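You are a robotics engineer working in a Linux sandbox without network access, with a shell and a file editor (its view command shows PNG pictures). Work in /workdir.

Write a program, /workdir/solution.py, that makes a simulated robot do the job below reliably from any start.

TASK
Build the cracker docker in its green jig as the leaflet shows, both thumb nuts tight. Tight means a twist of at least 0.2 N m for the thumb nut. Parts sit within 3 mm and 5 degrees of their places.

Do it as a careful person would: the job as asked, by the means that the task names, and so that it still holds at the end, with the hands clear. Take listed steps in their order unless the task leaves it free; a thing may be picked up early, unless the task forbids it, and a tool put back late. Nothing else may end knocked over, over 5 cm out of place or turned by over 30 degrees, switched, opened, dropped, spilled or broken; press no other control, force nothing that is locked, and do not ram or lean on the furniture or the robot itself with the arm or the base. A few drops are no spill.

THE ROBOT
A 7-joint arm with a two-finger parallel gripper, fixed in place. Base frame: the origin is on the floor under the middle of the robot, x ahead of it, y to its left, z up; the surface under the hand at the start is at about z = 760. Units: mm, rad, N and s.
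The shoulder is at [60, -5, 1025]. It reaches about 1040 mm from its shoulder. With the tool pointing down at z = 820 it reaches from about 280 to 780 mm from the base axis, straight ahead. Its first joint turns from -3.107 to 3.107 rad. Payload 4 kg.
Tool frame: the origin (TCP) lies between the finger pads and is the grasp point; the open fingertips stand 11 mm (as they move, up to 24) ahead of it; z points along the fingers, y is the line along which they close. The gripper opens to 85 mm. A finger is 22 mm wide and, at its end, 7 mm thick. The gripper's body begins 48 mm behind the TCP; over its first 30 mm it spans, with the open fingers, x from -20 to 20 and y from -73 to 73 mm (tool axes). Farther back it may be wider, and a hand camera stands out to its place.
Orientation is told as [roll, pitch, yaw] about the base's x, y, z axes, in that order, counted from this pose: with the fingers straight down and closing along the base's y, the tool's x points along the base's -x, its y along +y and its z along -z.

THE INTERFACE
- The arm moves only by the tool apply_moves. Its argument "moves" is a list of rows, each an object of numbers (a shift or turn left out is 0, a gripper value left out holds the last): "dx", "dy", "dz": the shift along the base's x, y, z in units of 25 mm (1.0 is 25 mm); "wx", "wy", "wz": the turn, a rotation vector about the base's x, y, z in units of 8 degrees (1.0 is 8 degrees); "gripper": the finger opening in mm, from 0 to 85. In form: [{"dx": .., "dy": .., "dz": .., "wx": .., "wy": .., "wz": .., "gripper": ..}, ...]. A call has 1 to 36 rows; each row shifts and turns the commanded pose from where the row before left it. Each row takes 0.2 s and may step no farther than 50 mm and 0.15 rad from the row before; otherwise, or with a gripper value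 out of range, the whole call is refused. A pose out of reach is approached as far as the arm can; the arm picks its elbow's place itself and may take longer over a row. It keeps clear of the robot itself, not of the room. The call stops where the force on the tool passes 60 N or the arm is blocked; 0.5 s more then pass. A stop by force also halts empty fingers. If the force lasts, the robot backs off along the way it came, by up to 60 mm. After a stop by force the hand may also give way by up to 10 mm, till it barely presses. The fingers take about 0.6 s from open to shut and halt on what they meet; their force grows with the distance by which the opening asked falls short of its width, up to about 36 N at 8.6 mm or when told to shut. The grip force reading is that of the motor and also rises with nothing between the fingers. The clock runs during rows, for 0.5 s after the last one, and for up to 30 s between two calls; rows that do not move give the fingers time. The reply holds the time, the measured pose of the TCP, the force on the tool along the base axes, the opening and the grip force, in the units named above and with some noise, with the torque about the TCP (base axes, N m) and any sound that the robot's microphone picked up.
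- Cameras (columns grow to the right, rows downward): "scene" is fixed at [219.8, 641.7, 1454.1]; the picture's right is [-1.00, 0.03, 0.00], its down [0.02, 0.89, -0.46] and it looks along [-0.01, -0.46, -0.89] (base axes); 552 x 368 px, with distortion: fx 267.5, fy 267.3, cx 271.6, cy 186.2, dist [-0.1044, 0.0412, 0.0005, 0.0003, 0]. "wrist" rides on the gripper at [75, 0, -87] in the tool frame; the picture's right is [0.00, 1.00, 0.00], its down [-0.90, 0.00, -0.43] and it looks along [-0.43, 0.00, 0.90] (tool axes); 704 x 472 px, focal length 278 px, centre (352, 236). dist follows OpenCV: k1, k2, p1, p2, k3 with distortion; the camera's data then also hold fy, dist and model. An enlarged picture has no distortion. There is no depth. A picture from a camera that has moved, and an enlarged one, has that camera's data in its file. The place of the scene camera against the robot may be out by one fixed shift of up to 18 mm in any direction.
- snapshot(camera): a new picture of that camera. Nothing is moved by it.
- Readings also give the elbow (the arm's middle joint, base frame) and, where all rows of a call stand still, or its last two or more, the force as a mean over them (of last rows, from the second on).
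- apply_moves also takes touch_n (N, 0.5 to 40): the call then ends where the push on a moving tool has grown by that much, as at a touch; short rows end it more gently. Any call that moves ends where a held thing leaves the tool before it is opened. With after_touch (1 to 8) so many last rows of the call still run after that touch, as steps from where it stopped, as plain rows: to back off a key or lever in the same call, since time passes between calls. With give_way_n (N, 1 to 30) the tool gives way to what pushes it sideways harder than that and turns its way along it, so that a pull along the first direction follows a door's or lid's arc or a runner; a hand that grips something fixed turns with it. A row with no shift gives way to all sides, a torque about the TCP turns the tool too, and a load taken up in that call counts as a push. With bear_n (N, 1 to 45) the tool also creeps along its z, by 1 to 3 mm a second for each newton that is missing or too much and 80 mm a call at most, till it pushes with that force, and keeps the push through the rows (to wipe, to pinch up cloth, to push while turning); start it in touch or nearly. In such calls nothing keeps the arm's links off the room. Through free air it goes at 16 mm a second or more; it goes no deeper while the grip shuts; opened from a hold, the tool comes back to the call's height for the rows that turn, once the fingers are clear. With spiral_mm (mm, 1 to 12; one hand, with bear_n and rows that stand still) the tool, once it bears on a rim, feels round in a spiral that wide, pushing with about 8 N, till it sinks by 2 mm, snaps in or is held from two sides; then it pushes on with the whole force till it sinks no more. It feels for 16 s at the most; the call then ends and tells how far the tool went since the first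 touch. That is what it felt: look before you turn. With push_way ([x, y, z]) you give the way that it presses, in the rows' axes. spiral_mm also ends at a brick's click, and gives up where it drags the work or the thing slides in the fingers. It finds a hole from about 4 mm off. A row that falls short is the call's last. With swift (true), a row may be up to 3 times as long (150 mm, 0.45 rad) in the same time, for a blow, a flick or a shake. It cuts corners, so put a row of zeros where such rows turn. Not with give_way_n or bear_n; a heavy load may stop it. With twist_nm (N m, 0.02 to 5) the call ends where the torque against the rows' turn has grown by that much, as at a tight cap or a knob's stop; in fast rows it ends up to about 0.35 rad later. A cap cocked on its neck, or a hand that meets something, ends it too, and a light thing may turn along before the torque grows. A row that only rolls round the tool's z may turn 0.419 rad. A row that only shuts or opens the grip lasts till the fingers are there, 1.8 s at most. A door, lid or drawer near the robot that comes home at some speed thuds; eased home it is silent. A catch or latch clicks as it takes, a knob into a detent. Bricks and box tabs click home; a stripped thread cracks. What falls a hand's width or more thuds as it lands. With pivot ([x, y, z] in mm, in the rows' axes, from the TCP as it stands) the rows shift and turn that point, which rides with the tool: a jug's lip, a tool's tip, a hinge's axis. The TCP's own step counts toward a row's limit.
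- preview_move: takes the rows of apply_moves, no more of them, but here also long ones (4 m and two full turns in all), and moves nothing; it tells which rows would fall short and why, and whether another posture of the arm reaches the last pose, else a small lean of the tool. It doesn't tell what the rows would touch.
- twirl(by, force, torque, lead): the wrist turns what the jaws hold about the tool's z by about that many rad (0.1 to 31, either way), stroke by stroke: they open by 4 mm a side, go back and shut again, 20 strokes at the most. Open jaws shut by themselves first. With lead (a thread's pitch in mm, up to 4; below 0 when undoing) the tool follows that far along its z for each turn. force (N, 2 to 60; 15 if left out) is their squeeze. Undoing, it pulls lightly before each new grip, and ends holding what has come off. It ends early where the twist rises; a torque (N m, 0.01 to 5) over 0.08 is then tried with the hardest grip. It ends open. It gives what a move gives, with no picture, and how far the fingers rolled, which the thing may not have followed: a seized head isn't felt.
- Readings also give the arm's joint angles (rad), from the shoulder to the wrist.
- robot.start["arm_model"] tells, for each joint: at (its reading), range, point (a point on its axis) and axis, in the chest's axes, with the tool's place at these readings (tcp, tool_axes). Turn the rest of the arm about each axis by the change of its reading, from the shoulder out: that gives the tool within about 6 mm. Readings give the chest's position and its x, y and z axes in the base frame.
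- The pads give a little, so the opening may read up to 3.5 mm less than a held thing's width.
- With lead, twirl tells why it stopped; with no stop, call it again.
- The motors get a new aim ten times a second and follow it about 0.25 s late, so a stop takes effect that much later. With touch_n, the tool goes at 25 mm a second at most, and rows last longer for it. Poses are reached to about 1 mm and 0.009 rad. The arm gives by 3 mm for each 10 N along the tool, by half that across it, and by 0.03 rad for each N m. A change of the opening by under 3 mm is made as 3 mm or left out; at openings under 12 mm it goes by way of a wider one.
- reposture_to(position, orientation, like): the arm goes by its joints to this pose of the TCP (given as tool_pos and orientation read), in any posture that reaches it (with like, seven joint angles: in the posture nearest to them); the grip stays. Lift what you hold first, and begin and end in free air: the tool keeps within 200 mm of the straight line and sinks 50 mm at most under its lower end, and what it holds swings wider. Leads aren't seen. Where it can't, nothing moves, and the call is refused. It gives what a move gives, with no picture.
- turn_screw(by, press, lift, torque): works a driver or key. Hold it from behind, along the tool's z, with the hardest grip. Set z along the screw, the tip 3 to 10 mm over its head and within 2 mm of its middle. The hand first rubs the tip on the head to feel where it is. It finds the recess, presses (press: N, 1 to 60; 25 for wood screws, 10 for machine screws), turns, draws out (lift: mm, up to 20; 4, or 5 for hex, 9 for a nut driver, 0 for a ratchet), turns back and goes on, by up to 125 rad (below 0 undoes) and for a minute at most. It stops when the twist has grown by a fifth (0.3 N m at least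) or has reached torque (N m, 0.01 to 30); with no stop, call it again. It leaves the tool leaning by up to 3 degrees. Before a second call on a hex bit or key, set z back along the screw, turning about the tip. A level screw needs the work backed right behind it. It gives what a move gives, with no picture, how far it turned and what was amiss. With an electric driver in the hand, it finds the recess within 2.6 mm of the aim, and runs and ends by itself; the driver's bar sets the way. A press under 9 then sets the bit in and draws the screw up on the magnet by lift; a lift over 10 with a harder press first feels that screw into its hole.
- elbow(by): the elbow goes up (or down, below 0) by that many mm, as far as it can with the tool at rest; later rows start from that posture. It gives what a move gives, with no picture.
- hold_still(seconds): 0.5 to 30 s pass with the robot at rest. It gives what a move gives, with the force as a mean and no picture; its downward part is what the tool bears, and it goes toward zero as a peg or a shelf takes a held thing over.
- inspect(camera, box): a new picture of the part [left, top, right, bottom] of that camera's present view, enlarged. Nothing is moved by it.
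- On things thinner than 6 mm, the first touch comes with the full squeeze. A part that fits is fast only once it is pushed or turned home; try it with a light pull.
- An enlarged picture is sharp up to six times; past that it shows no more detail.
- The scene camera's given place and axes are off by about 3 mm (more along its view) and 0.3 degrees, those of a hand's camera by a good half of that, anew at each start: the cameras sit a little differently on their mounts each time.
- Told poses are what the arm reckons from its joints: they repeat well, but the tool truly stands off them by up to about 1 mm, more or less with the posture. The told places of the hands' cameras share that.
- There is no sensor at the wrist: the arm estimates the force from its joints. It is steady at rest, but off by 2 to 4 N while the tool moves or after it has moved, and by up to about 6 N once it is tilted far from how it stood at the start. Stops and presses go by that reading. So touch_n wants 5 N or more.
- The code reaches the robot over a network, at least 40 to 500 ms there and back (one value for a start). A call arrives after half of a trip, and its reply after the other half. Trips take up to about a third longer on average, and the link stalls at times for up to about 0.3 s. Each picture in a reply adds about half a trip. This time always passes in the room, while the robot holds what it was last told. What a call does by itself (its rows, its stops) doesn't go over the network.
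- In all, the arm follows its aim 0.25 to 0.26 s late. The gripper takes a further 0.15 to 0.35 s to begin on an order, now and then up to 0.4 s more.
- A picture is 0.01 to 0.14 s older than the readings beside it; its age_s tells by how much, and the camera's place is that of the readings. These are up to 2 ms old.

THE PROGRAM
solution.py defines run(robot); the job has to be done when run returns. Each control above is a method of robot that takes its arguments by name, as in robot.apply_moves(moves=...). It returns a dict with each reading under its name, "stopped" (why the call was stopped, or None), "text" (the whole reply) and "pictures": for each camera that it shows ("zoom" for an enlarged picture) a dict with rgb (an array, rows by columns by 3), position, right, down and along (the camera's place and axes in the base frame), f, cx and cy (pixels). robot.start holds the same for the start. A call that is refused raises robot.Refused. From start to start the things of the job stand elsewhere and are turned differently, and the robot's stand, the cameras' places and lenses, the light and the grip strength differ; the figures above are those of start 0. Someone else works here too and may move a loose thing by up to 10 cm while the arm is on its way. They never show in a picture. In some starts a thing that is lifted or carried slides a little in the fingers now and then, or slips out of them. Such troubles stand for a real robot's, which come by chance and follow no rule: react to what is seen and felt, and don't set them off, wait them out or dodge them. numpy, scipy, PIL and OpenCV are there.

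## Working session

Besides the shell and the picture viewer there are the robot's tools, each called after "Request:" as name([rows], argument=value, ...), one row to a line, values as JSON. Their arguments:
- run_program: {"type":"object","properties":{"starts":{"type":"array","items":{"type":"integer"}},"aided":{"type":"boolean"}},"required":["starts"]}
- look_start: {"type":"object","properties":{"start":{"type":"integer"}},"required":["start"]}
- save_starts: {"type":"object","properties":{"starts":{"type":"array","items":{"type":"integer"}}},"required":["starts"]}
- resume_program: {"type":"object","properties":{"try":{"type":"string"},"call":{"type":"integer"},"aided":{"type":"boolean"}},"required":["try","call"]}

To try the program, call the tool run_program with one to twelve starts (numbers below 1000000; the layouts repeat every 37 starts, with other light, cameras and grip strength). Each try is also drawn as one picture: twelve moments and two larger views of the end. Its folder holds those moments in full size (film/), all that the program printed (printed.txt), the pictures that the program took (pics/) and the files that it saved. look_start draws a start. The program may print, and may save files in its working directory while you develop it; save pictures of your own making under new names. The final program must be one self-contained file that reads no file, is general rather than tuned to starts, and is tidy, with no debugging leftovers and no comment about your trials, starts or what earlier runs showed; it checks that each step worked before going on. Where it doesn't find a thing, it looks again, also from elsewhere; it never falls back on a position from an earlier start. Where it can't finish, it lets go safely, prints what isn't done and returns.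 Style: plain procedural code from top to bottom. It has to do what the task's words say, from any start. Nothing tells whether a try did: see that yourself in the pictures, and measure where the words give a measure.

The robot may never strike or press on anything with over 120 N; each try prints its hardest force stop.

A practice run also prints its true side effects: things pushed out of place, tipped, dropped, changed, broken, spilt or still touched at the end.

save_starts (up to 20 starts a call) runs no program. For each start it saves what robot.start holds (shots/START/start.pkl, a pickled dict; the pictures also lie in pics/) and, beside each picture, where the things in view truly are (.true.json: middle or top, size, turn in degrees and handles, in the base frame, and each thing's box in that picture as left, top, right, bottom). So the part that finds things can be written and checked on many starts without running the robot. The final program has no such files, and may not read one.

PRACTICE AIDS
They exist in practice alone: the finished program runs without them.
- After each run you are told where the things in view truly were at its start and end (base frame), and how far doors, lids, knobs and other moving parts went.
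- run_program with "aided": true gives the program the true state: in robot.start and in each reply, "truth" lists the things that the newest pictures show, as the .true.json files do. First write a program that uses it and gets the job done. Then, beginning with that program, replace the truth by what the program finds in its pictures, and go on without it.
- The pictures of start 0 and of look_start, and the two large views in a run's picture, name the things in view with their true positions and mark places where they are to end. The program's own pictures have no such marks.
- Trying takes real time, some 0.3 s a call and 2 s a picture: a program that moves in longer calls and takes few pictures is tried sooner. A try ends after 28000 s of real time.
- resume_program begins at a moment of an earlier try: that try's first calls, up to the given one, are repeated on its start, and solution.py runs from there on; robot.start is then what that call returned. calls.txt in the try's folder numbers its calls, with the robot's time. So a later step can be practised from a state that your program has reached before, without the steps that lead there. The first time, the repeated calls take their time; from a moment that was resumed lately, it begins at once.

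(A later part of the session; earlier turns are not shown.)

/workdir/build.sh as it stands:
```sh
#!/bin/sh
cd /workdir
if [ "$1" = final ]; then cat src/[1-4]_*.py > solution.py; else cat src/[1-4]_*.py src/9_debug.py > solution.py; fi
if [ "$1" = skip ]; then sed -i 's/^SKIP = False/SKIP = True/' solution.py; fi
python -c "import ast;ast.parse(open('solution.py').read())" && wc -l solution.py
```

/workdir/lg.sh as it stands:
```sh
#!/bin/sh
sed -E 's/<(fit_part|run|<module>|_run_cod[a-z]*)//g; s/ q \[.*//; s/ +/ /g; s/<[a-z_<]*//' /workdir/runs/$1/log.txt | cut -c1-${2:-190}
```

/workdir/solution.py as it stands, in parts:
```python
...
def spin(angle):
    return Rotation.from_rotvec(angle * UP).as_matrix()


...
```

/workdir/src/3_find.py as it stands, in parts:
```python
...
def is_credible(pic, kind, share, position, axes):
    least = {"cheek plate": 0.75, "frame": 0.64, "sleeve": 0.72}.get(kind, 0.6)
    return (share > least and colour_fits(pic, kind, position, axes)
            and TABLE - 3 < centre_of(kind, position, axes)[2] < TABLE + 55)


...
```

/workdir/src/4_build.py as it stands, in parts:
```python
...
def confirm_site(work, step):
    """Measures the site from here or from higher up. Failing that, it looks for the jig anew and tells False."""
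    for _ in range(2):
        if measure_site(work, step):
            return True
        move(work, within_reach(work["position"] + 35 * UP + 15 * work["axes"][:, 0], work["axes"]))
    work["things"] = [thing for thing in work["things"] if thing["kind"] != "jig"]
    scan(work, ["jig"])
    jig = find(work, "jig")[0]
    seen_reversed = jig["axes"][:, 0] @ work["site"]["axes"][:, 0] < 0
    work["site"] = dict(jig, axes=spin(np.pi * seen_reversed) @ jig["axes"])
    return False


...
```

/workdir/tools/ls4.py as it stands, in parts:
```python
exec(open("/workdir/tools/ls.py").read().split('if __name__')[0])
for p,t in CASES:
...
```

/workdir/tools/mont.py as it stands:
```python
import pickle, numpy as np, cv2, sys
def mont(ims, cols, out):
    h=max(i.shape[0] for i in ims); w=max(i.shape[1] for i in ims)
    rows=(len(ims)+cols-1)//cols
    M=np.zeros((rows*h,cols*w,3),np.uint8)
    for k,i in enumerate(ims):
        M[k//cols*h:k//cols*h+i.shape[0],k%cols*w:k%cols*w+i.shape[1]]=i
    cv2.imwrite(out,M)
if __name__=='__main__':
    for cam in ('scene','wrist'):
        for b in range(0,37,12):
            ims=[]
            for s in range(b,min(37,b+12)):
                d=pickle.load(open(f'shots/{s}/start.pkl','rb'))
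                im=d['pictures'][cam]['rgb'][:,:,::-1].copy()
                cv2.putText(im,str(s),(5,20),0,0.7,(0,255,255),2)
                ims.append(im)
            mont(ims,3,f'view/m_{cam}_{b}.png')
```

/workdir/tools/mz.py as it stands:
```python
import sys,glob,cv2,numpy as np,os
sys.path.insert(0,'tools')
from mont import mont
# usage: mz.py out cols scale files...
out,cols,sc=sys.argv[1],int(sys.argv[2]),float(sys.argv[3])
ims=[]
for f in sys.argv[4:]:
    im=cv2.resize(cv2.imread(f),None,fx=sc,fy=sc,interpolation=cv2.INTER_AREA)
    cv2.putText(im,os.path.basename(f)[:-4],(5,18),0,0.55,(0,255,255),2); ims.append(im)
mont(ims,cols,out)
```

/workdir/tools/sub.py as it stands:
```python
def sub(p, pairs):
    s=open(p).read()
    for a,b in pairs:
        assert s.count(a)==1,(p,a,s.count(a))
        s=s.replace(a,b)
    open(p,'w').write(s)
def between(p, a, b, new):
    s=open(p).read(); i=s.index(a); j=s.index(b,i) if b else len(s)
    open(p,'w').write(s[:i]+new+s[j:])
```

```bash
cd /workdir; python - <<'EOF'
import sys; sys.path.insert(0,"/workdir/tools")
from sub import *
sub("/workdir/src/3_find.py",[('"sleeve": 0.72}','"sleeve": 0.75}')])
sub("/workdir/src/4_build.py",[('''    seen_reversed = jig["axes"][:, 0] @ work["site"]["axes"][:, 0] < 0
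    work["site"] = dict(jig, axes=spin(np.pi * seen_reversed) @ jig["axes"])
''','''    if work["done"] and jig["axes"][:, 0] @ work["site"]["axes"][:, 0] < 0:
        jig["axes"] = spin(np.pi) @ jig["axes"]  # with its pocket hidden, both ends of the jig look alike
    work["site"] = dict(jig)
''')])
EOF
./build.sh final; awk 'length>120' solution.py; python -m pyflakes solution.py 2>&1 | head; grep -n -i "debug\|start [0-9]\|trial\|truth\|open(\|log(" solution.py; python - <<'EOF'
import ast,re
s=open("/workdir/solution.py").read(); t=ast.parse(s)
names=[n.name for n in t.body if isinstance(n,ast.FunctionDef)]+[x.id for n in t.body if isinstance(n,ast.Assign) for tg in n.targets for x in ast.walk(tg) if isinstance(x,ast.Name)]
print("unused:",[n for n in names if len(re.findall(r"\b"+n+r"\b",s))<2])
import builtins
used={x.id for x in ast.walk(t) if isinstance(x,ast.Name) and isinstance(x.ctx,ast.Load)}
bound={x.id for x in ast.walk(t) if isinstance(x,ast.Name) and isinstance(x.ctx,ast.Store)}|{a.arg for x in ast.walk(t) if isinstance(x,ast.arguments) for a in x.args+([x.kwarg] if x.kwarg else [])}|set(names)|set(dir(builtins))
print("unbound:",used-bound)
EOF
md5sum solution.py; cp solution.py /workdir/src_v2/final_a.py
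```

```text
1238 solution.py
python3.13: No module named pyflakes
unused: []
unbound: {'np', 'Rotation', 'cv2', 'trouble'}
92f5ef079898a4f92befd79af32d2e3e  solution.py
```

Request:
run_program(starts=[122,123,124,125,126,127,128,129,131,133,134,136])

```text
start 122: the program ran to its end; ended at 1358 s after 475 calls; force stops 0; side effects: none; picture: runs/035_start122/film.png
truly, at the start (base frame, mm): docker jig middle [502.0, 347.0, 770.0], turned -45.0 degrees; docker frame middle [687.0, 240.0, 839.0], turned -46.0 degrees; guide wheel middle [120.0, 587.0, 778.0], turned -38.0 degrees; pin drum middle [185.0, 537.0, 774.0], turned -38.0 degrees; fluted wheel middle [249.0, 486.0, 778.0], turned -38.0 degrees; pin drum middle [314.0, 436.0, 774.0], turned -38.0 degrees; fluted wheel middle [248.0, 619.0, 778.0], turned -38.0 degrees; pin drum middle [184.0, 669.0, 774.0], turned -38.0 degrees; fluted wheel middle [610.0, 197.0, 778.0], turned -46.0 degrees; pin drum middle [313.0, 568.0, 774.0], turned -38.0 degrees; guide wheel middle [378.0, 518.0, 778.0], turned -38.0 degrees; spacer sleeve middle [546.0, 149.0, 789.0], turned -46.0 degrees; spacer sleeve middle [591.0, 102.0, 789.0], turned -46.0 degrees; docker handle middle [713.0, 90.0, 779.0], turned -46.0 degrees; cheek plate middle [798.0, 125.0, 776.0], turned -46.0 degrees; thumb nut middle [643.0, 48.0, 771.0], turned -46.0 degrees
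truly, at the end (base frame, mm): docker jig middle [502.0, 347.0, 770.0], turned -45.0 degrees; docker frame middle [500.0, 349.0, 849.0], turned -45.0 degrees; guide wheel middle [480.0, 368.0, 904.0], turned 156.0 degrees; fluted wheel middle [480.0, 368.0, 874.0], turned -112.0 degrees; fluted wheel middle [480.0, 368.0, 814.0], turned -117.0 degrees; fluted wheel middle [480.0, 368.0, 844.0], turned -150.0 degrees; guide wheel middle [481.0, 368.0, 785.0], turned -101.0 degrees; spacer sleeve middle [523.0, 326.0, 885.0], turned -113.0 degrees; spacer sleeve middle [522.0, 326.0, 805.0], turned -105.0 degrees; docker handle middle [560.0, 288.0, 843.0], turned -45.0 degrees; cheek plate middle [500.0, 349.0, 914.0], turned -46.0 degrees; thumb nut middle [481.0, 368.0, 924.0], turned 90.0 degrees; thumb nut middle [523.0, 326.0, 924.0], turned 100.0 degrees; sponge middle [608.0, 417.0, 776.0]; wheel tray middle [249.0, 552.0, 769.0], turned -38.0 degrees; teaspoon middle [460.0, 667.0, 795.0], turned 81.0 degrees
The docker is built and both thumb nuts are tight.

start 123: the program ran to its end; ended at 1360 s after 485 calls; force stops 0; side effects: none; picture: runs/035_start123/film.png
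truly, at the start (base frame, mm): docker jig middle [385.0, 316.0, 770.0], turned 59.0 degrees; docker frame middle [588.0, 264.0, 839.0], turned -44.0 degrees; guide wheel middle [89.0, 587.0, 778.0], turned -48.0 degrees; pin drum middle [145.0, 526.0, 774.0], turned -48.0 degrees; fluted wheel middle [200.0, 466.0, 778.0], turned -48.0 degrees; pin drum middle [255.0, 405.0, 774.0], turned -48.0 degrees; fluted wheel middle [222.0, 596.0, 778.0], turned -48.0 degrees; pin drum middle [166.0, 657.0, 774.0], turned -48.0 degrees; fluted wheel middle [513.0, 218.0, 778.0], turned -44.0 degrees; pin drum middle [277.0, 535.0, 774.0], turned -48.0 degrees; guide wheel middle [332.0, 475.0, 778.0], turned -48.0 degrees; spacer sleeve middle [450.0, 168.0, 789.0], turned -44.0 degrees; spacer sleeve middle [497.0, 123.0, 789.0], turned -44.0 degrees; docker handle middle [619.0, 115.0, 779.0], turned -44.0 degrees; cheek plate middle [703.0, 152.0, 776.0], turned -44.0 degrees; thumb nut middle [551.0, 70.0, 771.0], turned -44.0 degrees
truly, at the end (base frame, mm): docker jig middle [385.0, 316.0, 770.0], turned 59.0 degrees; docker frame middle [384.0, 313.0, 849.0], turned 58.0 degrees; guide wheel middle [370.0, 290.0, 785.0], turned -62.0 degrees; pin drum middle [369.0, 290.0, 859.0], turned 36.0 degrees; fluted wheel middle [369.0, 291.0, 874.0], turned -43.0 degrees; pin drum middle [369.0, 291.0, 889.0], turned 66.0 degrees; fluted wheel middle [369.0, 290.0, 814.0], turned 36.0 degrees; pin drum middle [369.0, 291.0, 800.0], turned 10.0 degrees; fluted wheel middle [369.0, 291.0, 844.0], turned 9.0 degrees; pin drum middle [369.0, 291.0, 829.0], turned -30.0 degrees; guide wheel middle [369.0, 290.0, 904.0], turned -29.0 degrees; spacer sleeve middle [401.0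, 341.0, 885.0], turned -13.0 degrees; spacer sleeve middle [401.0, 341.0, 805.0], turned -15.0 degrees; docker handle middle [429.0, 386.0, 843.0], turned 58.0 degrees; cheek plate middle [384.0, 313.0, 914.0], turned 57.0 degrees; thumb nut middle [369.0, 290.0, 924.0], turned 93.0 degrees
The docker is built and both thumb nuts are tight.

start 124: the program ran to its end; ended at 1503 s after 478 calls; force stops 0; side effects: none; picture: runs/035_start124/film.png
truly, at the start (base frame, mm): docker jig middle [433.0, 412.0, 770.0], turned 143.0 degrees; docker frame middle [653.0, 340.0, 839.0], turned -45.0 degrees; guide wheel middle [77.0, 713.0, 778.0], turned -44.0 degrees; pin drum middle [136.0, 656.0, 774.0], turned -44.0 degrees; fluted wheel middle [195.0, 599.0, 778.0], turned -44.0 degrees; pin drum middle [254.0, 542.0, 774.0], turned -44.0 degrees; fluted wheel middle [209.0, 731.0, 778.0], turned -44.0 degrees; pin drum middle [150.0, 788.0, 774.0], turned -44.0 degrees; fluted wheel middle [578.0, 295.0, 778.0], turned -45.0 degrees; pin drum middle [268.0, 674.0, 774.0], turned -44.0 degrees; guide wheel middle [327.0, 617.0, 778.0], turned -44.0 degrees; spacer sleeve middle [514.0, 246.0, 789.0], turned -45.0 degrees; spacer sleeve middle [560.0, 200.0, 789.0], turned -45.0 degrees; docker handle middle [682.0, 190.0, 779.0], turned -45.0 degrees; cheek plate middle [766.0, 227.0, 776.0], turned -45.0 degrees; thumb nut middle [613.0, 147.0, 771.0], turned -45.0 degrees
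truly, at the end (base frame, mm): docker jig middle [433.0, 412.0, 770.0], turned 143.0 degrees; docker frame middle [435.0, 410.0, 849.0], turned 142.0 degrees; guide wheel middle [457.0, 394.0, 785.0], turned 34.0 degrees; pin drum middle [457.0, 394.0, 859.0], turned 35.0 degrees; fluted wheel middle [456.0, 393.0, 844.0], turned 63.0 degrees; fluted wheel middle [457.0, 394.0, 814.0], turned 21.0 degrees; pin drum middle [456.0, 393.0, 800.0], turned 13.0 degrees; fluted wheel middle [456.0, 394.0, 874.0], turned 29.0 degrees; pin drum middle [456.0, 393.0, 829.0], turned 6.0 degrees; guide wheel middle [457.0, 394.0, 904.0], turned 53.0 degrees; spacer sleeve middle [409.0, 431.0, 805.0], turned -124.0 degrees; spacer sleeve middle [409.0, 430.0, 885.0], turned -107.0 degrees; docker handle middle [366.0, 462.0, 843.0], turned 142.0 degrees; cheek plate middle [436.0, 410.0, 914.0], turned 142.0 degrees; thumb nut middle [456.0, 394.0, 924.0], turned 91.0 degrees; thumb nut middle [409.0, 430.0, 924.0], turned 99.0 degrees
The docker is built and both thumb nuts are tight.

start 125: the program ran to its end; ended at 1365 s after 492 calls; force stops 0; side effects: none; picture: runs/035_start125/film.png
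truly, at the start (base frame, mm): docker jig middle [509.0, 325.0, 770.0], turned 33.0 degrees; docker frame middle [724.0, 269.0, 839.0], turned -45.0 degrees; guide wheel middle [205.0, 602.0, 778.0], turned -43.0 degrees; pin drum middle [265.0, 546.0, 774.0], turned -43.0 degrees; fluted wheel middle [325.0, 489.0, 778.0], turned -43.0 degrees; pin drum middle [384.0, 433.0, 774.0], turned -43.0 degrees; fluted wheel middle [336.0, 621.0, 778.0], turned -43.0 degrees; pin drum middle [277.0, 677.0, 774.0], turned -43.0 degrees; fluted wheel middle [648.0, 224.0, 778.0], turned -45.0 degrees; pin drum middle [396.0, 565.0, 774.0], turned -43.0 degrees; guide wheel middle [456.0, 509.0, 778.0], turned -43.0 degrees; spacer sleeve middle [585.0, 175.0, 789.0], turned -45.0 degrees; spacer sleeve middle [631.0, 129.0, 789.0], turned -45.0 degrees; docker handle middle [753.0, 120.0, 779.0], turned -45.0 degrees; cheek plate middle [837.0, 156.0, 776.0], turned -45.0 degrees; thumb nut middle [684.0, 76.0, 771.0], turned -45.0 degrees
truly, at the end (base frame, mm): docker jig middle [509.0, 325.0, 770.0], turned 33.0 degrees; docker frame middle [507.0, 324.0, 849.0], turned 32.0 degrees; guide wheel middle [484.0, 309.0, 904.0], turned -66.0 degrees; pin drum middle [484.0, 309.0, 859.0], turned -59.0 degrees; fluted wheel middle [484.0, 309.0, 874.0], turned -57.0 degrees; pin drum middle [484.0, 309.0, 889.0], turned -44.0 degrees; fluted wheel middle [484.0, 309.0, 814.0], turned -96.0 degrees; pin drum middle [484.0, 309.0, 800.0], turned -66.0 degrees; fluted wheel middle [484.0, 309.0, 844.0], turned -115.0 degrees; pin drum middle [484.0, 309.0, 829.0], turned 10.0 degrees; guide wheel middle [484.0, 309.0, 785.0], turned -141.0 degrees; spacer sleeve middle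 [534.0, 342.0, 805.0], turned -46.0 degrees; spacer sleeve middle [535.0, 341.0, 886.0], turned -30.0 degrees; docker handle middle [579.0, 370.0, 843.0], turned 32.0 degrees; cheek plate middle [506.0, 324.0, 914.0], turned 31.0 degrees; thumb nut middle [484.0, 309.0, 924.0], turned 84.0 degrees
The docker is built and both thumb nuts are tight.

start 126: the program ran to its end; ended at 1549 s after 493 calls; force stops 0; side effects: none; picture: runs/035_start126/film.png
truly, at the start (base frame, mm): docker jig middle [431.0, 346.0, 770.0], turned -45.0 degrees; docker frame middle [618.0, 233.0, 839.0], turned -45.0 degrees; guide wheel middle [69.0, 597.0, 778.0], turned -51.0 degrees; pin drum middle [121.0, 533.0, 774.0], turned -51.0 degrees; fluted wheel middle [172.0, 469.0, 778.0], turned -51.0 degrees; pin drum middle [224.0, 405.0, 774.0], turned -51.0 degrees; fluted wheel middle [202.0, 598.0, 778.0], turned -51.0 degrees; pin drum middle [150.0, 662.0, 774.0], turned -51.0 degrees; fluted wheel middle [542.0, 189.0, 778.0], turned -45.0 degrees; pin drum middle [253.0, 534.0, 774.0], turned -51.0 degrees; guide wheel middle [305.0, 471.0, 778.0], turned -51.0 degrees; spacer sleeve middle [479.0, 139.0, 789.0], turned -45.0 degrees; spacer sleeve middle [525.0, 93.0, 789.0], turned -45.0 degrees; docker handle middle [647.0, 84.0, 779.0], turned -45.0 degrees; cheek plate middle [731.0, 120.0, 776.0], turned -45.0 degrees; thumb nut middle [578.0, 40.0, 771.0], turned -45.0 degrees
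truly, at the end (base frame, mm): docker jig middle [431.0, 346.0, 770.0], turned -45.0 degrees; docker frame middle [429.0, 348.0, 849.0], turned -46.0 degrees; guide wheel middle [410.0, 368.0, 785.0], turned -147.0 degrees; pin drum middle [411.0, 368.0, 859.0], turned -141.0 degrees; fluted wheel middle [411.0, 368.0, 874.0], turned -133.0 degrees; pin drum middle [411.0, 368.0, 889.0], turned 134.0 degrees; fluted wheel middle [411.0, 368.0, 814.0], turned -134.0 degrees; pin drum middle [411.0, 368.0, 800.0], turned 163.0 degrees; fluted wheel middle [411.0, 368.0, 844.0], turned -154.0 degrees; pin drum middle [410.0, 368.0, 829.0], turned 153.0 degrees; guide wheel middle [411.0, 368.0, 904.0], turned 161.0 degrees; spacer sleeve middle [452.0, 325.0, 886.0], turned -113.0 degrees; spacer sleeve middle [452.0, 325.0, 805.0], turned -106.0 degrees; docker handle middle [489.0, 287.0, 843.0], turned -46.0 degrees; cheek plate middle [430.0, 348.0, 914.0], turned -46.0 degrees; thumb nut middle [452.0, 325.0, 924.0], turned 102.0 degrees
The docker is built and both thumb nuts are tight.

start 127: the program ran to its end; ended at 1340 s after 504 calls; force stops 0; side effects: none; picture: runs/035_start127/film.png
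truly, at the start (base frame, mm): docker jig middle [362.0, 405.0, 770.0], turned -123.0 degrees; docker frame middle [618.0, 304.0, 839.0], turned -45.0 degrees; guide wheel middle [59.0, 667.0, 778.0], turned -41.0 degrees; pin drum middle [121.0, 613.0, 774.0], turned -41.0 degrees; fluted wheel middle [183.0, 560.0, 778.0], turned -41.0 degrees; pin drum middle [245.0, 506.0, 774.0], turned -41.0 degrees; fluted wheel middle [189.0, 692.0, 778.0], turned -41.0 degrees; pin drum middle [127.0, 745.0, 774.0], turned -41.0 degrees; fluted wheel middle [542.0, 260.0, 778.0], turned -45.0 degrees; pin drum middle [251.0, 638.0, 774.0], turned -41.0 degrees; guide wheel middle [313.0, 585.0, 778.0], turned -41.0 degrees; spacer sleeve middle [479.0, 210.0, 789.0], turned -45.0 degrees; spacer sleeve middle [525.0, 164.0, 789.0], turned -45.0 degrees; docker handle middle [647.0, 155.0, 779.0], turned -45.0 degrees; cheek plate middle [731.0, 191.0, 776.0], turned -45.0 degrees; thumb nut middle [578.0, 111.0, 771.0], turned -45.0 degrees
truly, at the end (base frame, mm): docker jig middle [362.0, 405.0, 770.0], turned -123.0 degrees; docker frame middle [363.0, 407.0, 849.0], turned -124.0 degrees; guide wheel middle [378.0, 430.0, 785.0], turned 151.0 degrees; pin drum middle [378.0, 430.0, 859.0], turned -148.0 degrees; fluted wheel middle [378.0, 430.0, 844.0], turned -141.0 degrees; pin drum middle [378.0, 430.0, 889.0], turned -135.0 degrees; fluted wheel middle [378.0, 430.0, 814.0], turned -163.0 degrees; pin drum middle [378.0, 430.0, 800.0], turned 171.0 degrees; fluted wheel middle [378.0, 430.0, 874.0], turned -176.0 degrees; pin drum middle [378.0, 430.0, 829.0], turned -157.0 degrees; guide wheel middle [378.0, 430.0, 904.0], turned -131.0 degrees; spacer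 sleeve middle [346.0, 380.0, 805.0], turned -12.0 degrees; spacer sleeve middle [345.0, 380.0, 885.0], turned -15.0 degrees; docker handle middle [316.0, 335.0, 843.0], turned -124.0 degrees; cheek plate middle [364.0, 407.0, 914.0], turned -124.0 degrees; thumb nut middle [378.0, 430.0, 924.0], turned 95.0 degrees
The docker is built and both thumb nuts are tight.

start 128: the program ran to its end; ended at 1470 s after 503 calls; force stops 0; side effects: none; picture: runs/035_start128/film.png
truly, at the start (base frame, mm): docker jig middle [423.0, 348.0, 770.0], turned 59.0 degrees; docker frame middle [670.0, 262.0, 839.0], turned -48.0 degrees; guide wheel middle [70.0, 658.0, 778.0], turned -44.0 degrees; pin drum middle [129.0, 601.0, 774.0], turned -44.0 degrees; fluted wheel middle [188.0, 544.0, 778.0], turned -44.0 degrees; pin drum middle [247.0, 487.0, 774.0], turned -44.0 degrees; fluted wheel middle [201.0, 676.0, 778.0], turned -44.0 degrees; pin drum middle [142.0, 733.0, 774.0], turned -44.0 degrees; fluted wheel middle [592.0, 222.0, 778.0], turned -48.0 degrees; pin drum middle [260.0, 619.0, 774.0], turned -44.0 degrees; guide wheel middle [319.0, 562.0, 778.0], turned -44.0 degrees; spacer sleeve middle [526.0, 176.0, 789.0], turned -48.0 degrees; spacer sleeve middle [570.0, 127.0, 789.0], turned -48.0 degrees; docker handle middle [691.0, 112.0, 779.0], turned -48.0 degrees; cheek plate middle [777.0, 143.0, 776.0], turned -48.0 degrees; thumb nut middle [620.0, 72.0, 771.0], turned -48.0 degrees
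truly, at the end (base frame, mm): docker jig middle [423.0, 348.0, 770.0], turned 58.0 degrees; docker frame middle [422.0, 346.0, 849.0], turned 58.0 degrees; guide wheel middle [407.0, 323.0, 785.0], turned 10.0 degrees; pin drum middle [407.0, 323.0, 859.0], turned -52.0 degrees; fluted wheel middle [407.0, 323.0, 874.0], turned -83.0 degrees; pin drum middle [407.0, 323.0, 889.0], turned -53.0 degrees; fluted wheel middle [407.0, 323.0, 814.0], turned -26.0 degrees; pin drum middle [407.0, 323.0, 800.0], turned -31.0 degrees; fluted wheel middle [407.0, 323.0, 844.0], turned -11.0 degrees; pin drum middle [407.0, 323.0, 829.0], turned -58.0 degrees; guide wheel middle [407.0, 323.0, 904.0], turned 8.0 degrees; spacer sleeve middle [439.0, 373.0, 885.0], turned -11.0 degrees; spacer sleeve middle [439.0, 373.0, 805.0], turned -45.0 degrees; docker handle middle [468.0, 418.0, 843.0], turned 58.0 degrees; cheek plate middle [422.0, 345.0, 914.0], turned 57.0 degrees; thumb nut middle [439.0, 373.0, 924.0], turned 95.0 degrees
The docker is built and both thumb nuts are tight.

start 129: the program ran to its end; ended at 206 s after 128 calls; force stops 0; side effects: none; picture: runs/035_start129/film.png
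truly, at the start (base frame, mm): docker jig middle [366.0, 349.0, 770.0], turned -47.0 degrees; docker frame middle [591.0, 266.0, 839.0], turned -45.0 degrees; guide wheel middle [37.0, 628.0, 778.0], turned -47.0 degrees; pin drum middle [93.0, 568.0, 774.0], turned -47.0 degrees; fluted wheel middle [148.0, 508.0, 778.0], turned -47.0 degrees; pin drum middle [204.0, 447.0, 774.0], turned -47.0 degrees; fluted wheel middle [169.0, 639.0, 778.0], turned -47.0 degrees; pin drum middle [114.0, 699.0, 774.0], turned -47.0 degrees; fluted wheel middle [515.0, 221.0, 778.0], turned -45.0 degrees; pin drum middle [225.0, 578.0, 774.0], turned -47.0 degrees; guide wheel middle [280.0, 518.0, 778.0], turned -47.0 degrees; spacer sleeve middle [452.0, 172.0, 789.0], turned -45.0 degrees; spacer sleeve middle [498.0, 126.0, 789.0], turned -45.0 degrees; docker handle middle [620.0, 117.0, 779.0], turned -45.0 degrees; cheek plate middle [704.0, 153.0, 776.0], turned -45.0 degrees; thumb nut middle [551.0, 73.0, 771.0], turned -45.0 degrees
truly, at the end (base frame, mm): docker jig middle [366.0, 349.0, 770.0], turned -47.0 degrees; docker frame middle [595.0, 231.0, 839.0], turned 17.0 degrees; guide wheel middle [37.0, 628.0, 778.0], turned -47.0 degrees; pin drum middle [93.0, 568.0, 774.0], turned -47.0 degrees; fluted wheel middle [148.0, 508.0, 778.0], turned -47.0 degrees; pin drum middle [204.0, 447.0, 774.0], turned -47.0 degrees; fluted wheel middle [169.0, 639.0, 778.0], turned -47.0 degrees; pin drum middle [114.0, 699.0, 774.0], turned -47.0 degrees; fluted wheel middle [515.0, 221.0, 778.0], turned -45.0 degrees; pin drum middle [225.0, 578.0, 774.0], turned -47.0 degrees; guide wheel middle [280.0, 518.0, 778.0], turned -47.0 degrees; spacer sleeve middle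 [452.0, 172.0, 789.0], turned -45.0 degrees; spacer sleeve middle [498.0, 126.0, 789.0], turned -45.0 degrees; docker handle middle [620.0, 117.0, 779.0], turned -45.0 degrees; cheek plate middle [704.0, 153.0, 776.0], turned -45.0 degrees; thumb nut middle [551.0, 73.0, 771.0], turned -45.0 degrees
Not finished: the frame can't be put in its place. Parts not fitted: ['frame', 'guide wheel', 'pin drum', 'fluted wheel', 'pin drum', 'fluted wheel', 'pin drum', 'fluted wheel', 'pin drum', 'guide wheel', 'sleeve', 'handle', 'sleeve', 'cheek plate', 'thumb nut', 'thumb nut']

start 131: the program ran to its end; ended at 1399 s after 507 calls; force stops 0; side effects: none; picture: runs/035_start131/film.png
truly, at the start (base frame, mm): docker jig middle [348.0, 364.0, 770.0], turned -156.0 degrees; docker frame middle [595.0, 256.0, 839.0], turned -42.0 degrees; guide wheel middle [11.0, 638.0, 778.0], turned -44.0 degrees; pin drum middle [70.0, 581.0, 774.0], turned -44.0 degrees; fluted wheel middle [129.0, 524.0, 778.0], turned -44.0 degrees; pin drum middle [188.0, 467.0, 774.0], turned -44.0 degrees; fluted wheel middle [142.0, 656.0, 778.0], turned -44.0 degrees; pin drum middle [83.0, 713.0, 774.0], turned -44.0 degrees; fluted wheel middle [521.0, 208.0, 778.0], turned -42.0 degrees; pin drum middle [201.0, 599.0, 774.0], turned -44.0 degrees; guide wheel middle [260.0, 542.0, 778.0], turned -44.0 degrees; spacer sleeve middle [460.0, 155.0, 789.0], turned -42.0 degrees; spacer sleeve middle [508.0, 112.0, 789.0], turned -42.0 degrees; docker handle middle [631.0, 108.0, 779.0], turned -42.0 degrees; cheek plate middle [713.0, 149.0, 776.0], turned -42.0 degrees; thumb nut middle [564.0, 61.0, 771.0], turned -42.0 degrees
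truly, at the end (base frame, mm): docker jig middle [348.0, 364.0, 770.0], turned -156.0 degrees; docker frame middle [351.0, 365.0, 849.0], turned -157.0 degrees; guide wheel middle [375.0, 376.0, 785.0], turned -19.0 degrees; pin drum middle [376.0, 376.0, 859.0], turned 64.0 degrees; fluted wheel middle [376.0, 376.0, 844.0], turned 82.0 degrees; fluted wheel middle [375.0, 376.0, 814.0], turned 20.0 degrees; fluted wheel middle [375.0, 376.0, 874.0], turned 124.0 degrees; guide wheel middle [375.0, 376.0, 904.0], turned 91.0 degrees; spacer sleeve middle [321.0, 352.0, 805.0], turned -36.0 degrees; docker handle middle [272.0, 332.0, 843.0], turned -157.0 degrees; cheek plate middle [350.0, 365.0, 914.0], turned -157.0 degrees; thumb nut middle [320.0, 352.0, 924.0], turned 81.0 degrees; thumb nut middle [376.0, 376.0, 924.0], turned 108.0 degrees; sponge middle [502.0, 453.0, 776.0]; wheel tray middle [136.0, 590.0, 769.0], turned -44.0 degrees; docker tray middle [597.0, 143.0, 769.0], turned -42.0 degrees
The docker is built and both thumb nuts are tight.

start 133: the program ran to its end; ended at 1610 s after 515 calls; force stops 0; side effects: none; picture: runs/035_start133/film.png
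truly, at the start (base frame, mm): docker jig middle [360.0, 417.0, 770.0], turned -45.0 degrees; docker frame middle [553.0, 308.0, 839.0], turned -46.0 degrees; guide wheel middle [-7.0, 639.0, 778.0], turned -47.0 degrees; pin drum middle [50.0, 580.0, 774.0], turned -47.0 degrees; fluted wheel middle [106.0, 520.0, 778.0], turned -47.0 degrees; pin drum middle [162.0, 460.0, 774.0], turned -47.0 degrees; fluted wheel middle [125.0, 651.0, 778.0], turned -47.0 degrees; pin drum middle [69.0, 711.0, 774.0], turned -47.0 degrees; fluted wheel middle [476.0, 265.0, 778.0], turned -46.0 degrees; pin drum middle [181.0, 591.0, 774.0], turned -47.0 degrees; guide wheel middle [238.0, 531.0, 778.0], turned -47.0 degrees; spacer sleeve middle [412.0, 217.0, 789.0], turned -46.0 degrees; spacer sleeve middle [457.0, 170.0, 789.0], turned -46.0 degrees; docker handle middle [579.0, 159.0, 779.0], turned -46.0 degrees; cheek plate middle [664.0, 193.0, 776.0], turned -46.0 degrees; thumb nut middle [509.0, 116.0, 771.0], turned -46.0 degrees
truly, at the end (base frame, mm): docker jig middle [360.0, 417.0, 770.0], turned -45.0 degrees; docker frame middle [358.0, 419.0, 849.0], turned -46.0 degrees; guide wheel middle [340.0, 438.0, 785.0], turned -147.0 degrees; pin drum middle [339.0, 438.0, 859.0], turned -145.0 degrees; fluted wheel middle [340.0, 439.0, 844.0], turned 142.0 degrees; pin drum middle [339.0, 438.0, 889.0], turned 150.0 degrees; fluted wheel middle [340.0, 438.0, 814.0], turned -155.0 degrees; pin drum middle [339.0, 438.0, 800.0], turned 159.0 degrees; fluted wheel middle [339.0, 438.0, 874.0], turned -164.0 degrees; pin drum middle [339.0, 438.0, 829.0], turned -124.0 degrees; guide wheel middle [339.0, 438.0, 904.0], turned -121.0 degrees; spacer sleeve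 middle [382.0, 396.0, 805.0], turned 71.0 degrees; spacer sleeve middle [382.0, 396.0, 885.0], turned 64.0 degrees; docker handle middle [419.0, 358.0, 843.0], turned -46.0 degrees; cheek plate middle [358.0, 419.0, 914.0], turned -46.0 degrees; thumb nut middle [382.0, 396.0, 924.0], turned 93.0 degrees
The docker is built and both thumb nuts are tight.

start 134: the program ran to its end; ended at 1452 s after 470 calls; force stops 0; side effects: none; picture: runs/035_start134/film.png
truly, at the start (base frame, mm): docker jig middle [419.0, 313.0, 770.0], turned 168.0 degrees; docker frame middle [618.0, 234.0, 839.0], turned -45.0 degrees; guide wheel middle [70.0, 543.0, 778.0], turned -44.0 degrees; pin drum middle [129.0, 486.0, 774.0], turned -44.0 degrees; fluted wheel middle [188.0, 429.0, 778.0], turned -44.0 degrees; pin drum middle [246.0, 371.0, 774.0], turned -44.0 degrees; fluted wheel middle [202.0, 560.0, 778.0], turned -44.0 degrees; pin drum middle [143.0, 618.0, 774.0], turned -44.0 degrees; fluted wheel middle [542.0, 189.0, 778.0], turned -45.0 degrees; pin drum middle [260.0, 503.0, 774.0], turned -44.0 degrees; guide wheel middle [319.0, 446.0, 778.0], turned -44.0 degrees; spacer sleeve middle [479.0, 139.0, 789.0], turned -45.0 degrees; spacer sleeve middle [525.0, 94.0, 789.0], turned -45.0 degrees; docker handle middle [647.0, 84.0, 779.0], turned -45.0 degrees; cheek plate middle [731.0, 120.0, 776.0], turned -45.0 degrees; thumb nut middle [578.0, 41.0, 771.0], turned -45.0 degrees
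truly, at the end (base frame, mm): docker jig middle [419.0, 313.0, 770.0], turned 168.0 degrees; docker frame middle [422.0, 313.0, 849.0], turned 167.0 degrees; guide wheel middle [449.0, 308.0, 785.0], turned 72.0 degrees; pin drum middle [449.0, 307.0, 859.0], turned 60.0 degrees; fluted wheel middle [449.0, 307.0, 874.0], turned 109.0 degrees; pin drum middle [449.0, 307.0, 889.0], turned 100.0 degrees; fluted wheel middle [449.0, 307.0, 814.0], turned 88.0 degrees; pin drum middle [449.0, 307.0, 800.0], turned 61.0 degrees; fluted wheel middle [449.0, 307.0, 844.0], turned 60.0 degrees; pin drum middle [449.0, 307.0, 829.0], turned 75.0 degrees; guide wheel middle [449.0, 307.0, 904.0], turned 102.0 degrees; spacer sleeve middle [390.0, 320.0, 886.0], turned 98.0 degrees; spacer sleeve middle [390.0, 320.0, 805.0], turned 108.0 degrees; docker handle middle [338.0, 331.0, 843.0], turned 167.0 degrees; cheek plate middle [422.0, 313.0, 914.0], turned 167.0 degrees; thumb nut middle [390.0, 320.0, 924.0], turned 98.0 degrees
The docker is built and both thumb nuts are tight.

start 136: the program ran to its end; ended at 1347 s after 476 calls; force stops 0; side effects: none; picture: runs/035_start136/film.png
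truly, at the start (base frame, mm): docker jig middle [500.0, 357.0, 770.0], turned 149.0 degrees; docker frame middle [728.0, 274.0, 839.0], turned -46.0 degrees; guide wheel middle [136.0, 636.0, 778.0], turned -44.0 degrees; pin drum middle [195.0, 579.0, 774.0], turned -44.0 degrees; fluted wheel middle [254.0, 522.0, 778.0], turned -44.0 degrees; pin drum middle [313.0, 465.0, 774.0], turned -44.0 degrees; fluted wheel middle [267.0, 654.0, 778.0], turned -44.0 degrees; pin drum middle [208.0, 711.0, 774.0], turned -44.0 degrees; fluted wheel middle [651.0, 231.0, 778.0], turned -46.0 degrees; pin drum middle [326.0, 597.0, 774.0], turned -44.0 degrees; guide wheel middle [385.0, 540.0, 778.0], turned -44.0 degrees; spacer sleeve middle [587.0, 183.0, 789.0], turned -46.0 degrees; spacer sleeve middle [632.0, 136.0, 789.0], turned -46.0 degrees; docker handle middle [754.0, 124.0, 779.0], turned -46.0 degrees; cheek plate middle [839.0, 158.0, 776.0], turned -46.0 degrees; thumb nut middle [683.0, 82.0, 771.0], turned -46.0 degrees
truly, at the end (base frame, mm): docker jig middle [500.0, 357.0, 770.0], turned 149.0 degrees; docker frame middle [503.0, 355.0, 849.0], turned 148.0 degrees; guide wheel middle [526.0, 341.0, 785.0], turned -18.0 degrees; pin drum middle [526.0, 342.0, 859.0], turned 50.0 degrees; fluted wheel middle [526.0, 342.0, 874.0], turned 78.0 degrees; pin drum middle [526.0, 342.0, 889.0], turned 63.0 degrees; fluted wheel middle [525.0, 342.0, 814.0], turned 13.0 degrees; pin drum middle [526.0, 341.0, 800.0], turned 26.0 degrees; fluted wheel middle [526.0, 341.0, 844.0], turned 41.0 degrees; pin drum middle [526.0, 342.0, 829.0], turned 59.0 degrees; guide wheel middle [526.0, 342.0, 904.0], turned 86.0 degrees; spacer sleeve middle [475.0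, 373.0, 805.0], turned -115.0 degrees; spacer sleeve middle [475.0, 373.0, 885.0], turned -96.0 degrees; docker handle middle [429.0, 401.0, 843.0], turned 148.0 degrees; cheek plate middle [502.0, 356.0, 914.0], turned 148.0 degrees; thumb nut middle [525.0, 341.0, 924.0], turned 87.0 degrees
The docker is built and both thumb nuts are tight.
```

```bash
cd /workdir; cut -c1-150 runs/035_start129/calls.txt | sed -n 36,75p | tr '\n' ';'; ls runs/035_start129/pics | grep png | sed -n 30,70p | tr '\n' ' '
```

```text
36 42.1 s inspect;37 43.1 s inspect;38 45.3 s inspect;39 47.1 s inspect;40 48.0 s inspect;41 48.6 s inspect;42 49.4 s inspect;43 50.2 s inspect;44 51.0 s inspect;45 51.7 s inspect;46 52.4 s inspect;47 56.2 s apply_moves;48 56.6 s snapshot;49 57.3 s inspect;50 61.5 s apply_moves;51 64.2 s apply_moves;52 64.7 s inspect;53 69.9 s apply_moves;54 70.2 s inspect;55 75.4 s apply_moves;56 75.8 s inspect;57 78.2 s apply_moves;58 80.7 s apply_moves;59 85.5 s apply_moves;60 87.5 s apply_moves;61 87.9 s inspect;62 90.4 s apply_moves;63 93.4 s apply_moves;64 93.8 s inspect;65 96.4 s apply_moves;66 99.2 s apply_moves;67 101.4 s apply_moves;68 104.9 s apply_moves;69 105.4 s inspect;70 106.0 s inspect;71 109.4 s apply_moves;72 112.0 s apply_moves;73 114.1 s apply_moves;74 116.4 s apply_moves;75 116.8 s inspect;035_zoom.png 038_wrist.png 039_zoom.png 040_zoom.png 041_zoom.png 043_zoom.png 044_zoom.png 045_zoom.png 046_zoom.png 048_zoom.png 049_zoom.png 050_zoom.png 051_zoom.png 052_zoom.png 053_zoom.png 054_zoom.png 057_wrist.png 058_zoom.png 062_zoom.png 065_zoom.png 068_zoom.png 075_zoom.png 079_zoom.png 086_zoom.png 087_zoom.png 093_zoom.png 094_zoom.png 101_zoom.png 102_zoom.png 105_zoom.png 106_zoom.png 110_zoom.png 111_zoom.png 115_zoom.png 116_zoom.png 120_zoom.png 121_zoom.png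 124_zoom.png 125_zoom.png 129_zoom.png 130_zoom.png 
```

View /workdir/runs/035_start129/film.png

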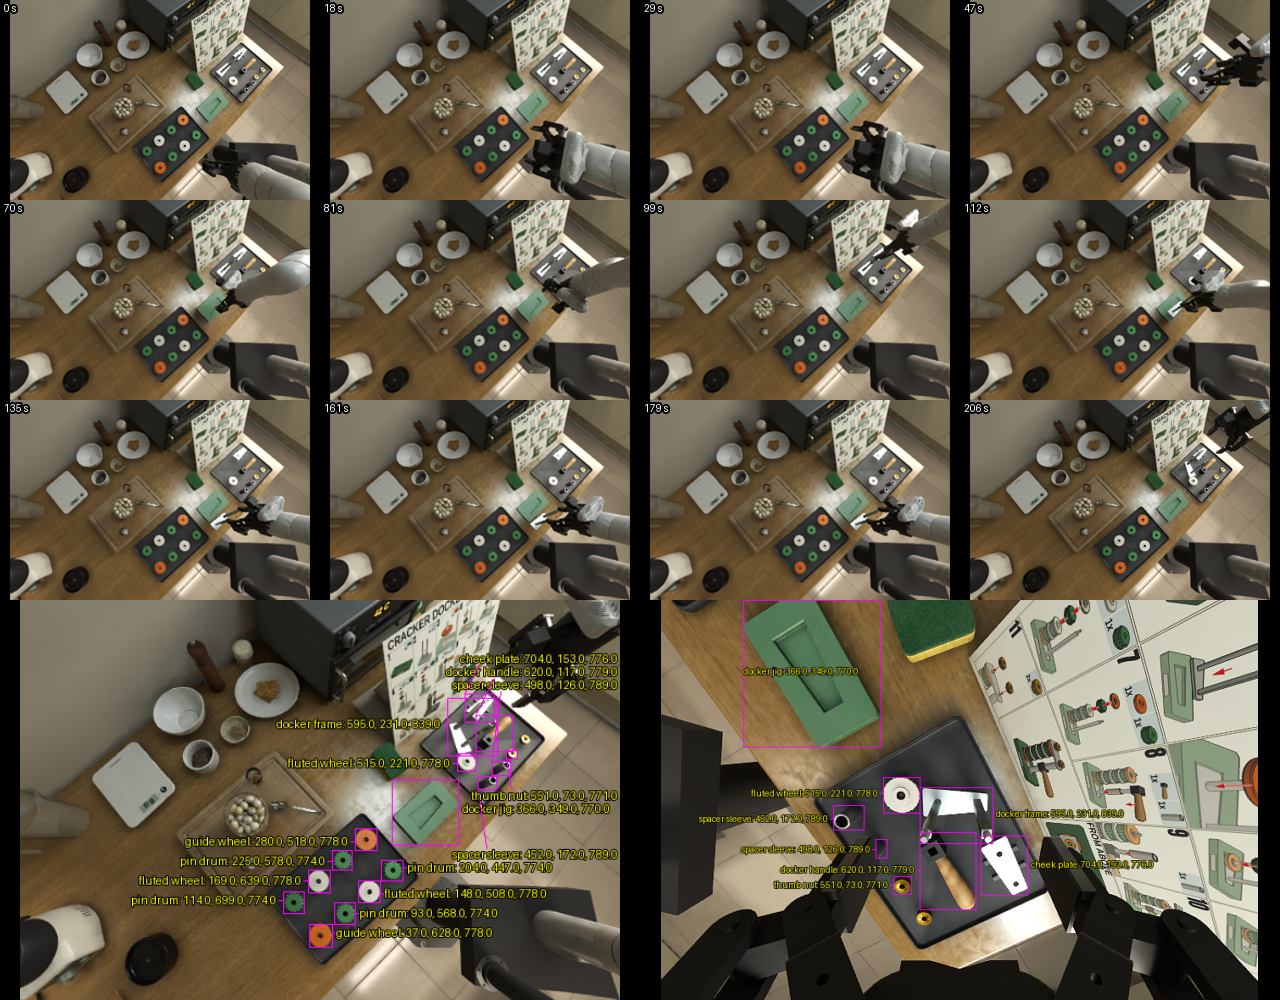

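```bash
cd /workdir; P=runs/035_start129/pics; python tools/mz.py view/a.png 3 0.72 $P/079_zoom.png $P/086_zoom.png $P/087_zoom.png $P/093_zoom.png $P/094_zoom.png $P/102_zoom.png; cut -c1-150 runs/035_start129/calls.txt | sed -n 75,100p | tr '\n' ';'
```

```text
75 116.8 s inspect;76 117.5 s inspect;77 121.0 s apply_moves;78 123.6 s apply_moves;79 125.7 s apply_moves;80 128.0 s apply_moves;81 128.3 s inspect;82 129.1 s inspect;83 131.6 s apply_moves;84 133.7 s apply_moves;85 134.1 s inspect;86 134.8 s inspect;87 137.5 s apply_moves;88 139.6 s apply_moves;89 139.9 s inspect;90 140.6 s inspect;91 143.3 s apply_moves;92 145.4 s apply_moves;93 145.8 s inspect;94 146.4 s inspect;95 149.1 s apply_moves;96 151.2 s apply_moves;97 151.6 s inspect;98 152.3 s inspect;99 155.1 s apply_moves;100 157.2 s apply_moves;
```

View /workdir/view/a.png

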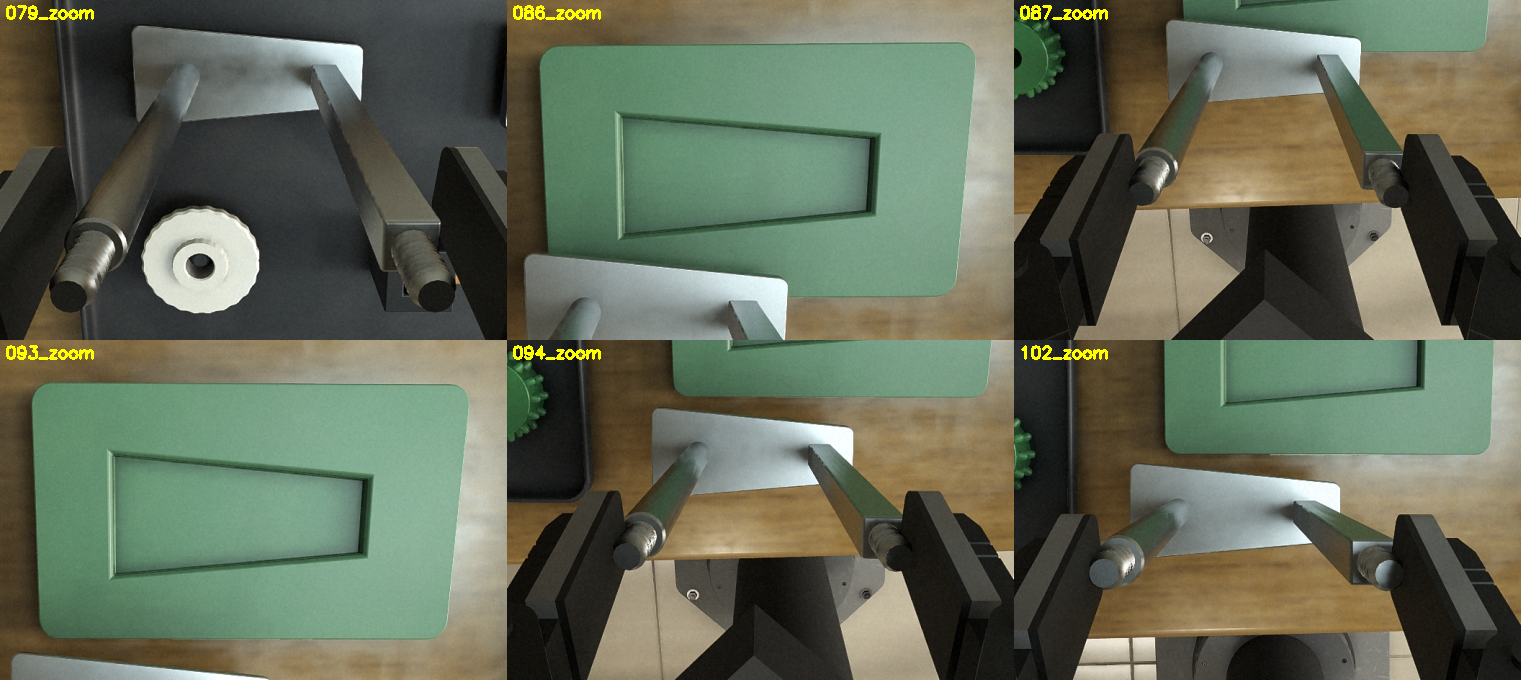

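```bash
cd /workdir; ./build.sh skip; cat >> solution.py <<'EOF'

_fp = fit_part
def fit_part(work, step):
    if work["done"] == 1: raise RuntimeError("stop")
    return _fp(work, step)
EOF
```

```text
1310 solution.py
```

Request:
run_program(starts=[129], aided=true)

```text
start 129: the program ran to its end; ended at 119 s after 78 calls; force stops 0; side effects: none; picture: runs/036_start129/film.png
truly, at the start (base frame, mm): docker jig middle [366.0, 349.0, 770.0], turned -47.0 degrees; docker frame middle [591.0, 266.0, 839.0], turned -45.0 degrees; guide wheel middle [37.0, 628.0, 778.0], turned -47.0 degrees; pin drum middle [93.0, 568.0, 774.0], turned -47.0 degrees; fluted wheel middle [148.0, 508.0, 778.0], turned -47.0 degrees; pin drum middle [204.0, 447.0, 774.0], turned -47.0 degrees; fluted wheel middle [169.0, 639.0, 778.0], turned -47.0 degrees; pin drum middle [114.0, 699.0, 774.0], turned -47.0 degrees; fluted wheel middle [515.0, 221.0, 778.0], turned -45.0 degrees; pin drum middle [225.0, 578.0, 774.0], turned -47.0 degrees; guide wheel middle [280.0, 518.0, 778.0], turned -47.0 degrees; spacer sleeve middle [452.0, 172.0, 789.0], turned -45.0 degrees; spacer sleeve middle [498.0, 126.0, 789.0], turned -45.0 degrees; docker handle middle [620.0, 117.0, 779.0], turned -45.0 degrees; cheek plate middle [704.0, 153.0, 776.0], turned -45.0 degrees; thumb nut middle [551.0, 73.0, 771.0], turned -45.0 degrees
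truly, at the end (base frame, mm): docker jig middle [366.0, 349.0, 770.0], turned -47.0 degrees; docker frame middle [365.0, 351.0, 849.0], turned -46.0 degrees; guide wheel middle [37.0, 628.0, 778.0], turned -47.0 degrees; pin drum middle [93.0, 568.0, 774.0], turned -47.0 degrees; fluted wheel middle [148.0, 508.0, 778.0], turned -47.0 degrees; pin drum middle [204.0, 447.0, 774.0], turned -47.0 degrees; fluted wheel middle [169.0, 639.0, 778.0], turned -47.0 degrees; pin drum middle [114.0, 699.0, 774.0], turned -47.0 degrees; fluted wheel middle [515.0, 221.0, 778.0], turned -45.0 degrees; pin drum middle [225.0, 578.0, 774.0], turned -47.0 degrees; guide wheel middle [280.0, 518.0, 778.0], turned -47.0 degrees; spacer sleeve middle [452.0, 172.0, 789.0], turned -45.0 degrees; spacer sleeve middle [498.0, 126.0, 789.0], turned -45.0 degrees; docker handle middle [620.0, 117.0, 779.0], turned -45.0 degrees; cheek plate middle [704.0, 153.0, 776.0], turned -45.0 degrees; thumb nut middle [551.0, 73.0, 771.0], turned -45.0 degrees
Not finished: stop. Parts not fitted: ['guide wheel', 'pin drum', 'fluted wheel', 'pin drum', 'fluted wheel', 'pin drum', 'fluted wheel', 'pin drum', 'guide wheel', 'sleeve', 'handle', 'sleeve', 'cheek plate', 'thumb nut', 'thumb nut']
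```

```bash
cd /workdir; ./lg.sh 036_start129 200 | awk '/STEP 0 /{f=1} f' | head -40
```

```text
 72.4 STEP 0 ('frame', 0.0, 0) [592. 263. 770.] tilt 0 lean 12 turn 90 side 1 heading 90 real 121
 84.2 m046 examine frame 0.79 [593.1 264. 769.5] d [ 1.1 1. -0.5] rot [ 0. 0. -0.1]
 90.3 m047 examine frame 0.84 [593.3 264. 770.4] d [ 0.2 -0.1 0.4] rot [-0.1 0.1 0.1]
 93.6 grip 44.5 71.6
 96.5 take True op 71.6
 102.1 m048 measure_site jig 0.87 [366. 349. 779.4] d [-0.1 -0.2 -0.6] rot [0. 0. 0.1]
 102.1 m049 measure_held frame 0.76 [303.7 341.7 841.7] d [-0.8 -0.5 0.4] rot [-0.3 0.2 0.1]
 106.5 bring_over True op 71.6
 108.2 lower 9 got 8.7 mouth [ 0.2 0.3 -0. ] F [1.3, 0.6, -2.3] op 71.6
 109.7 lower -1.0 got 1.0 mouth [-0.1 -0.7 0. ] F [1.3, 1.0, 0.9] op 71.6
 116.0 m050 is_seated frame 0.83 [366.3 349.1 780.5] d [0.2 0.1 1. ] rot [-0.3 0.2 0.2]
```

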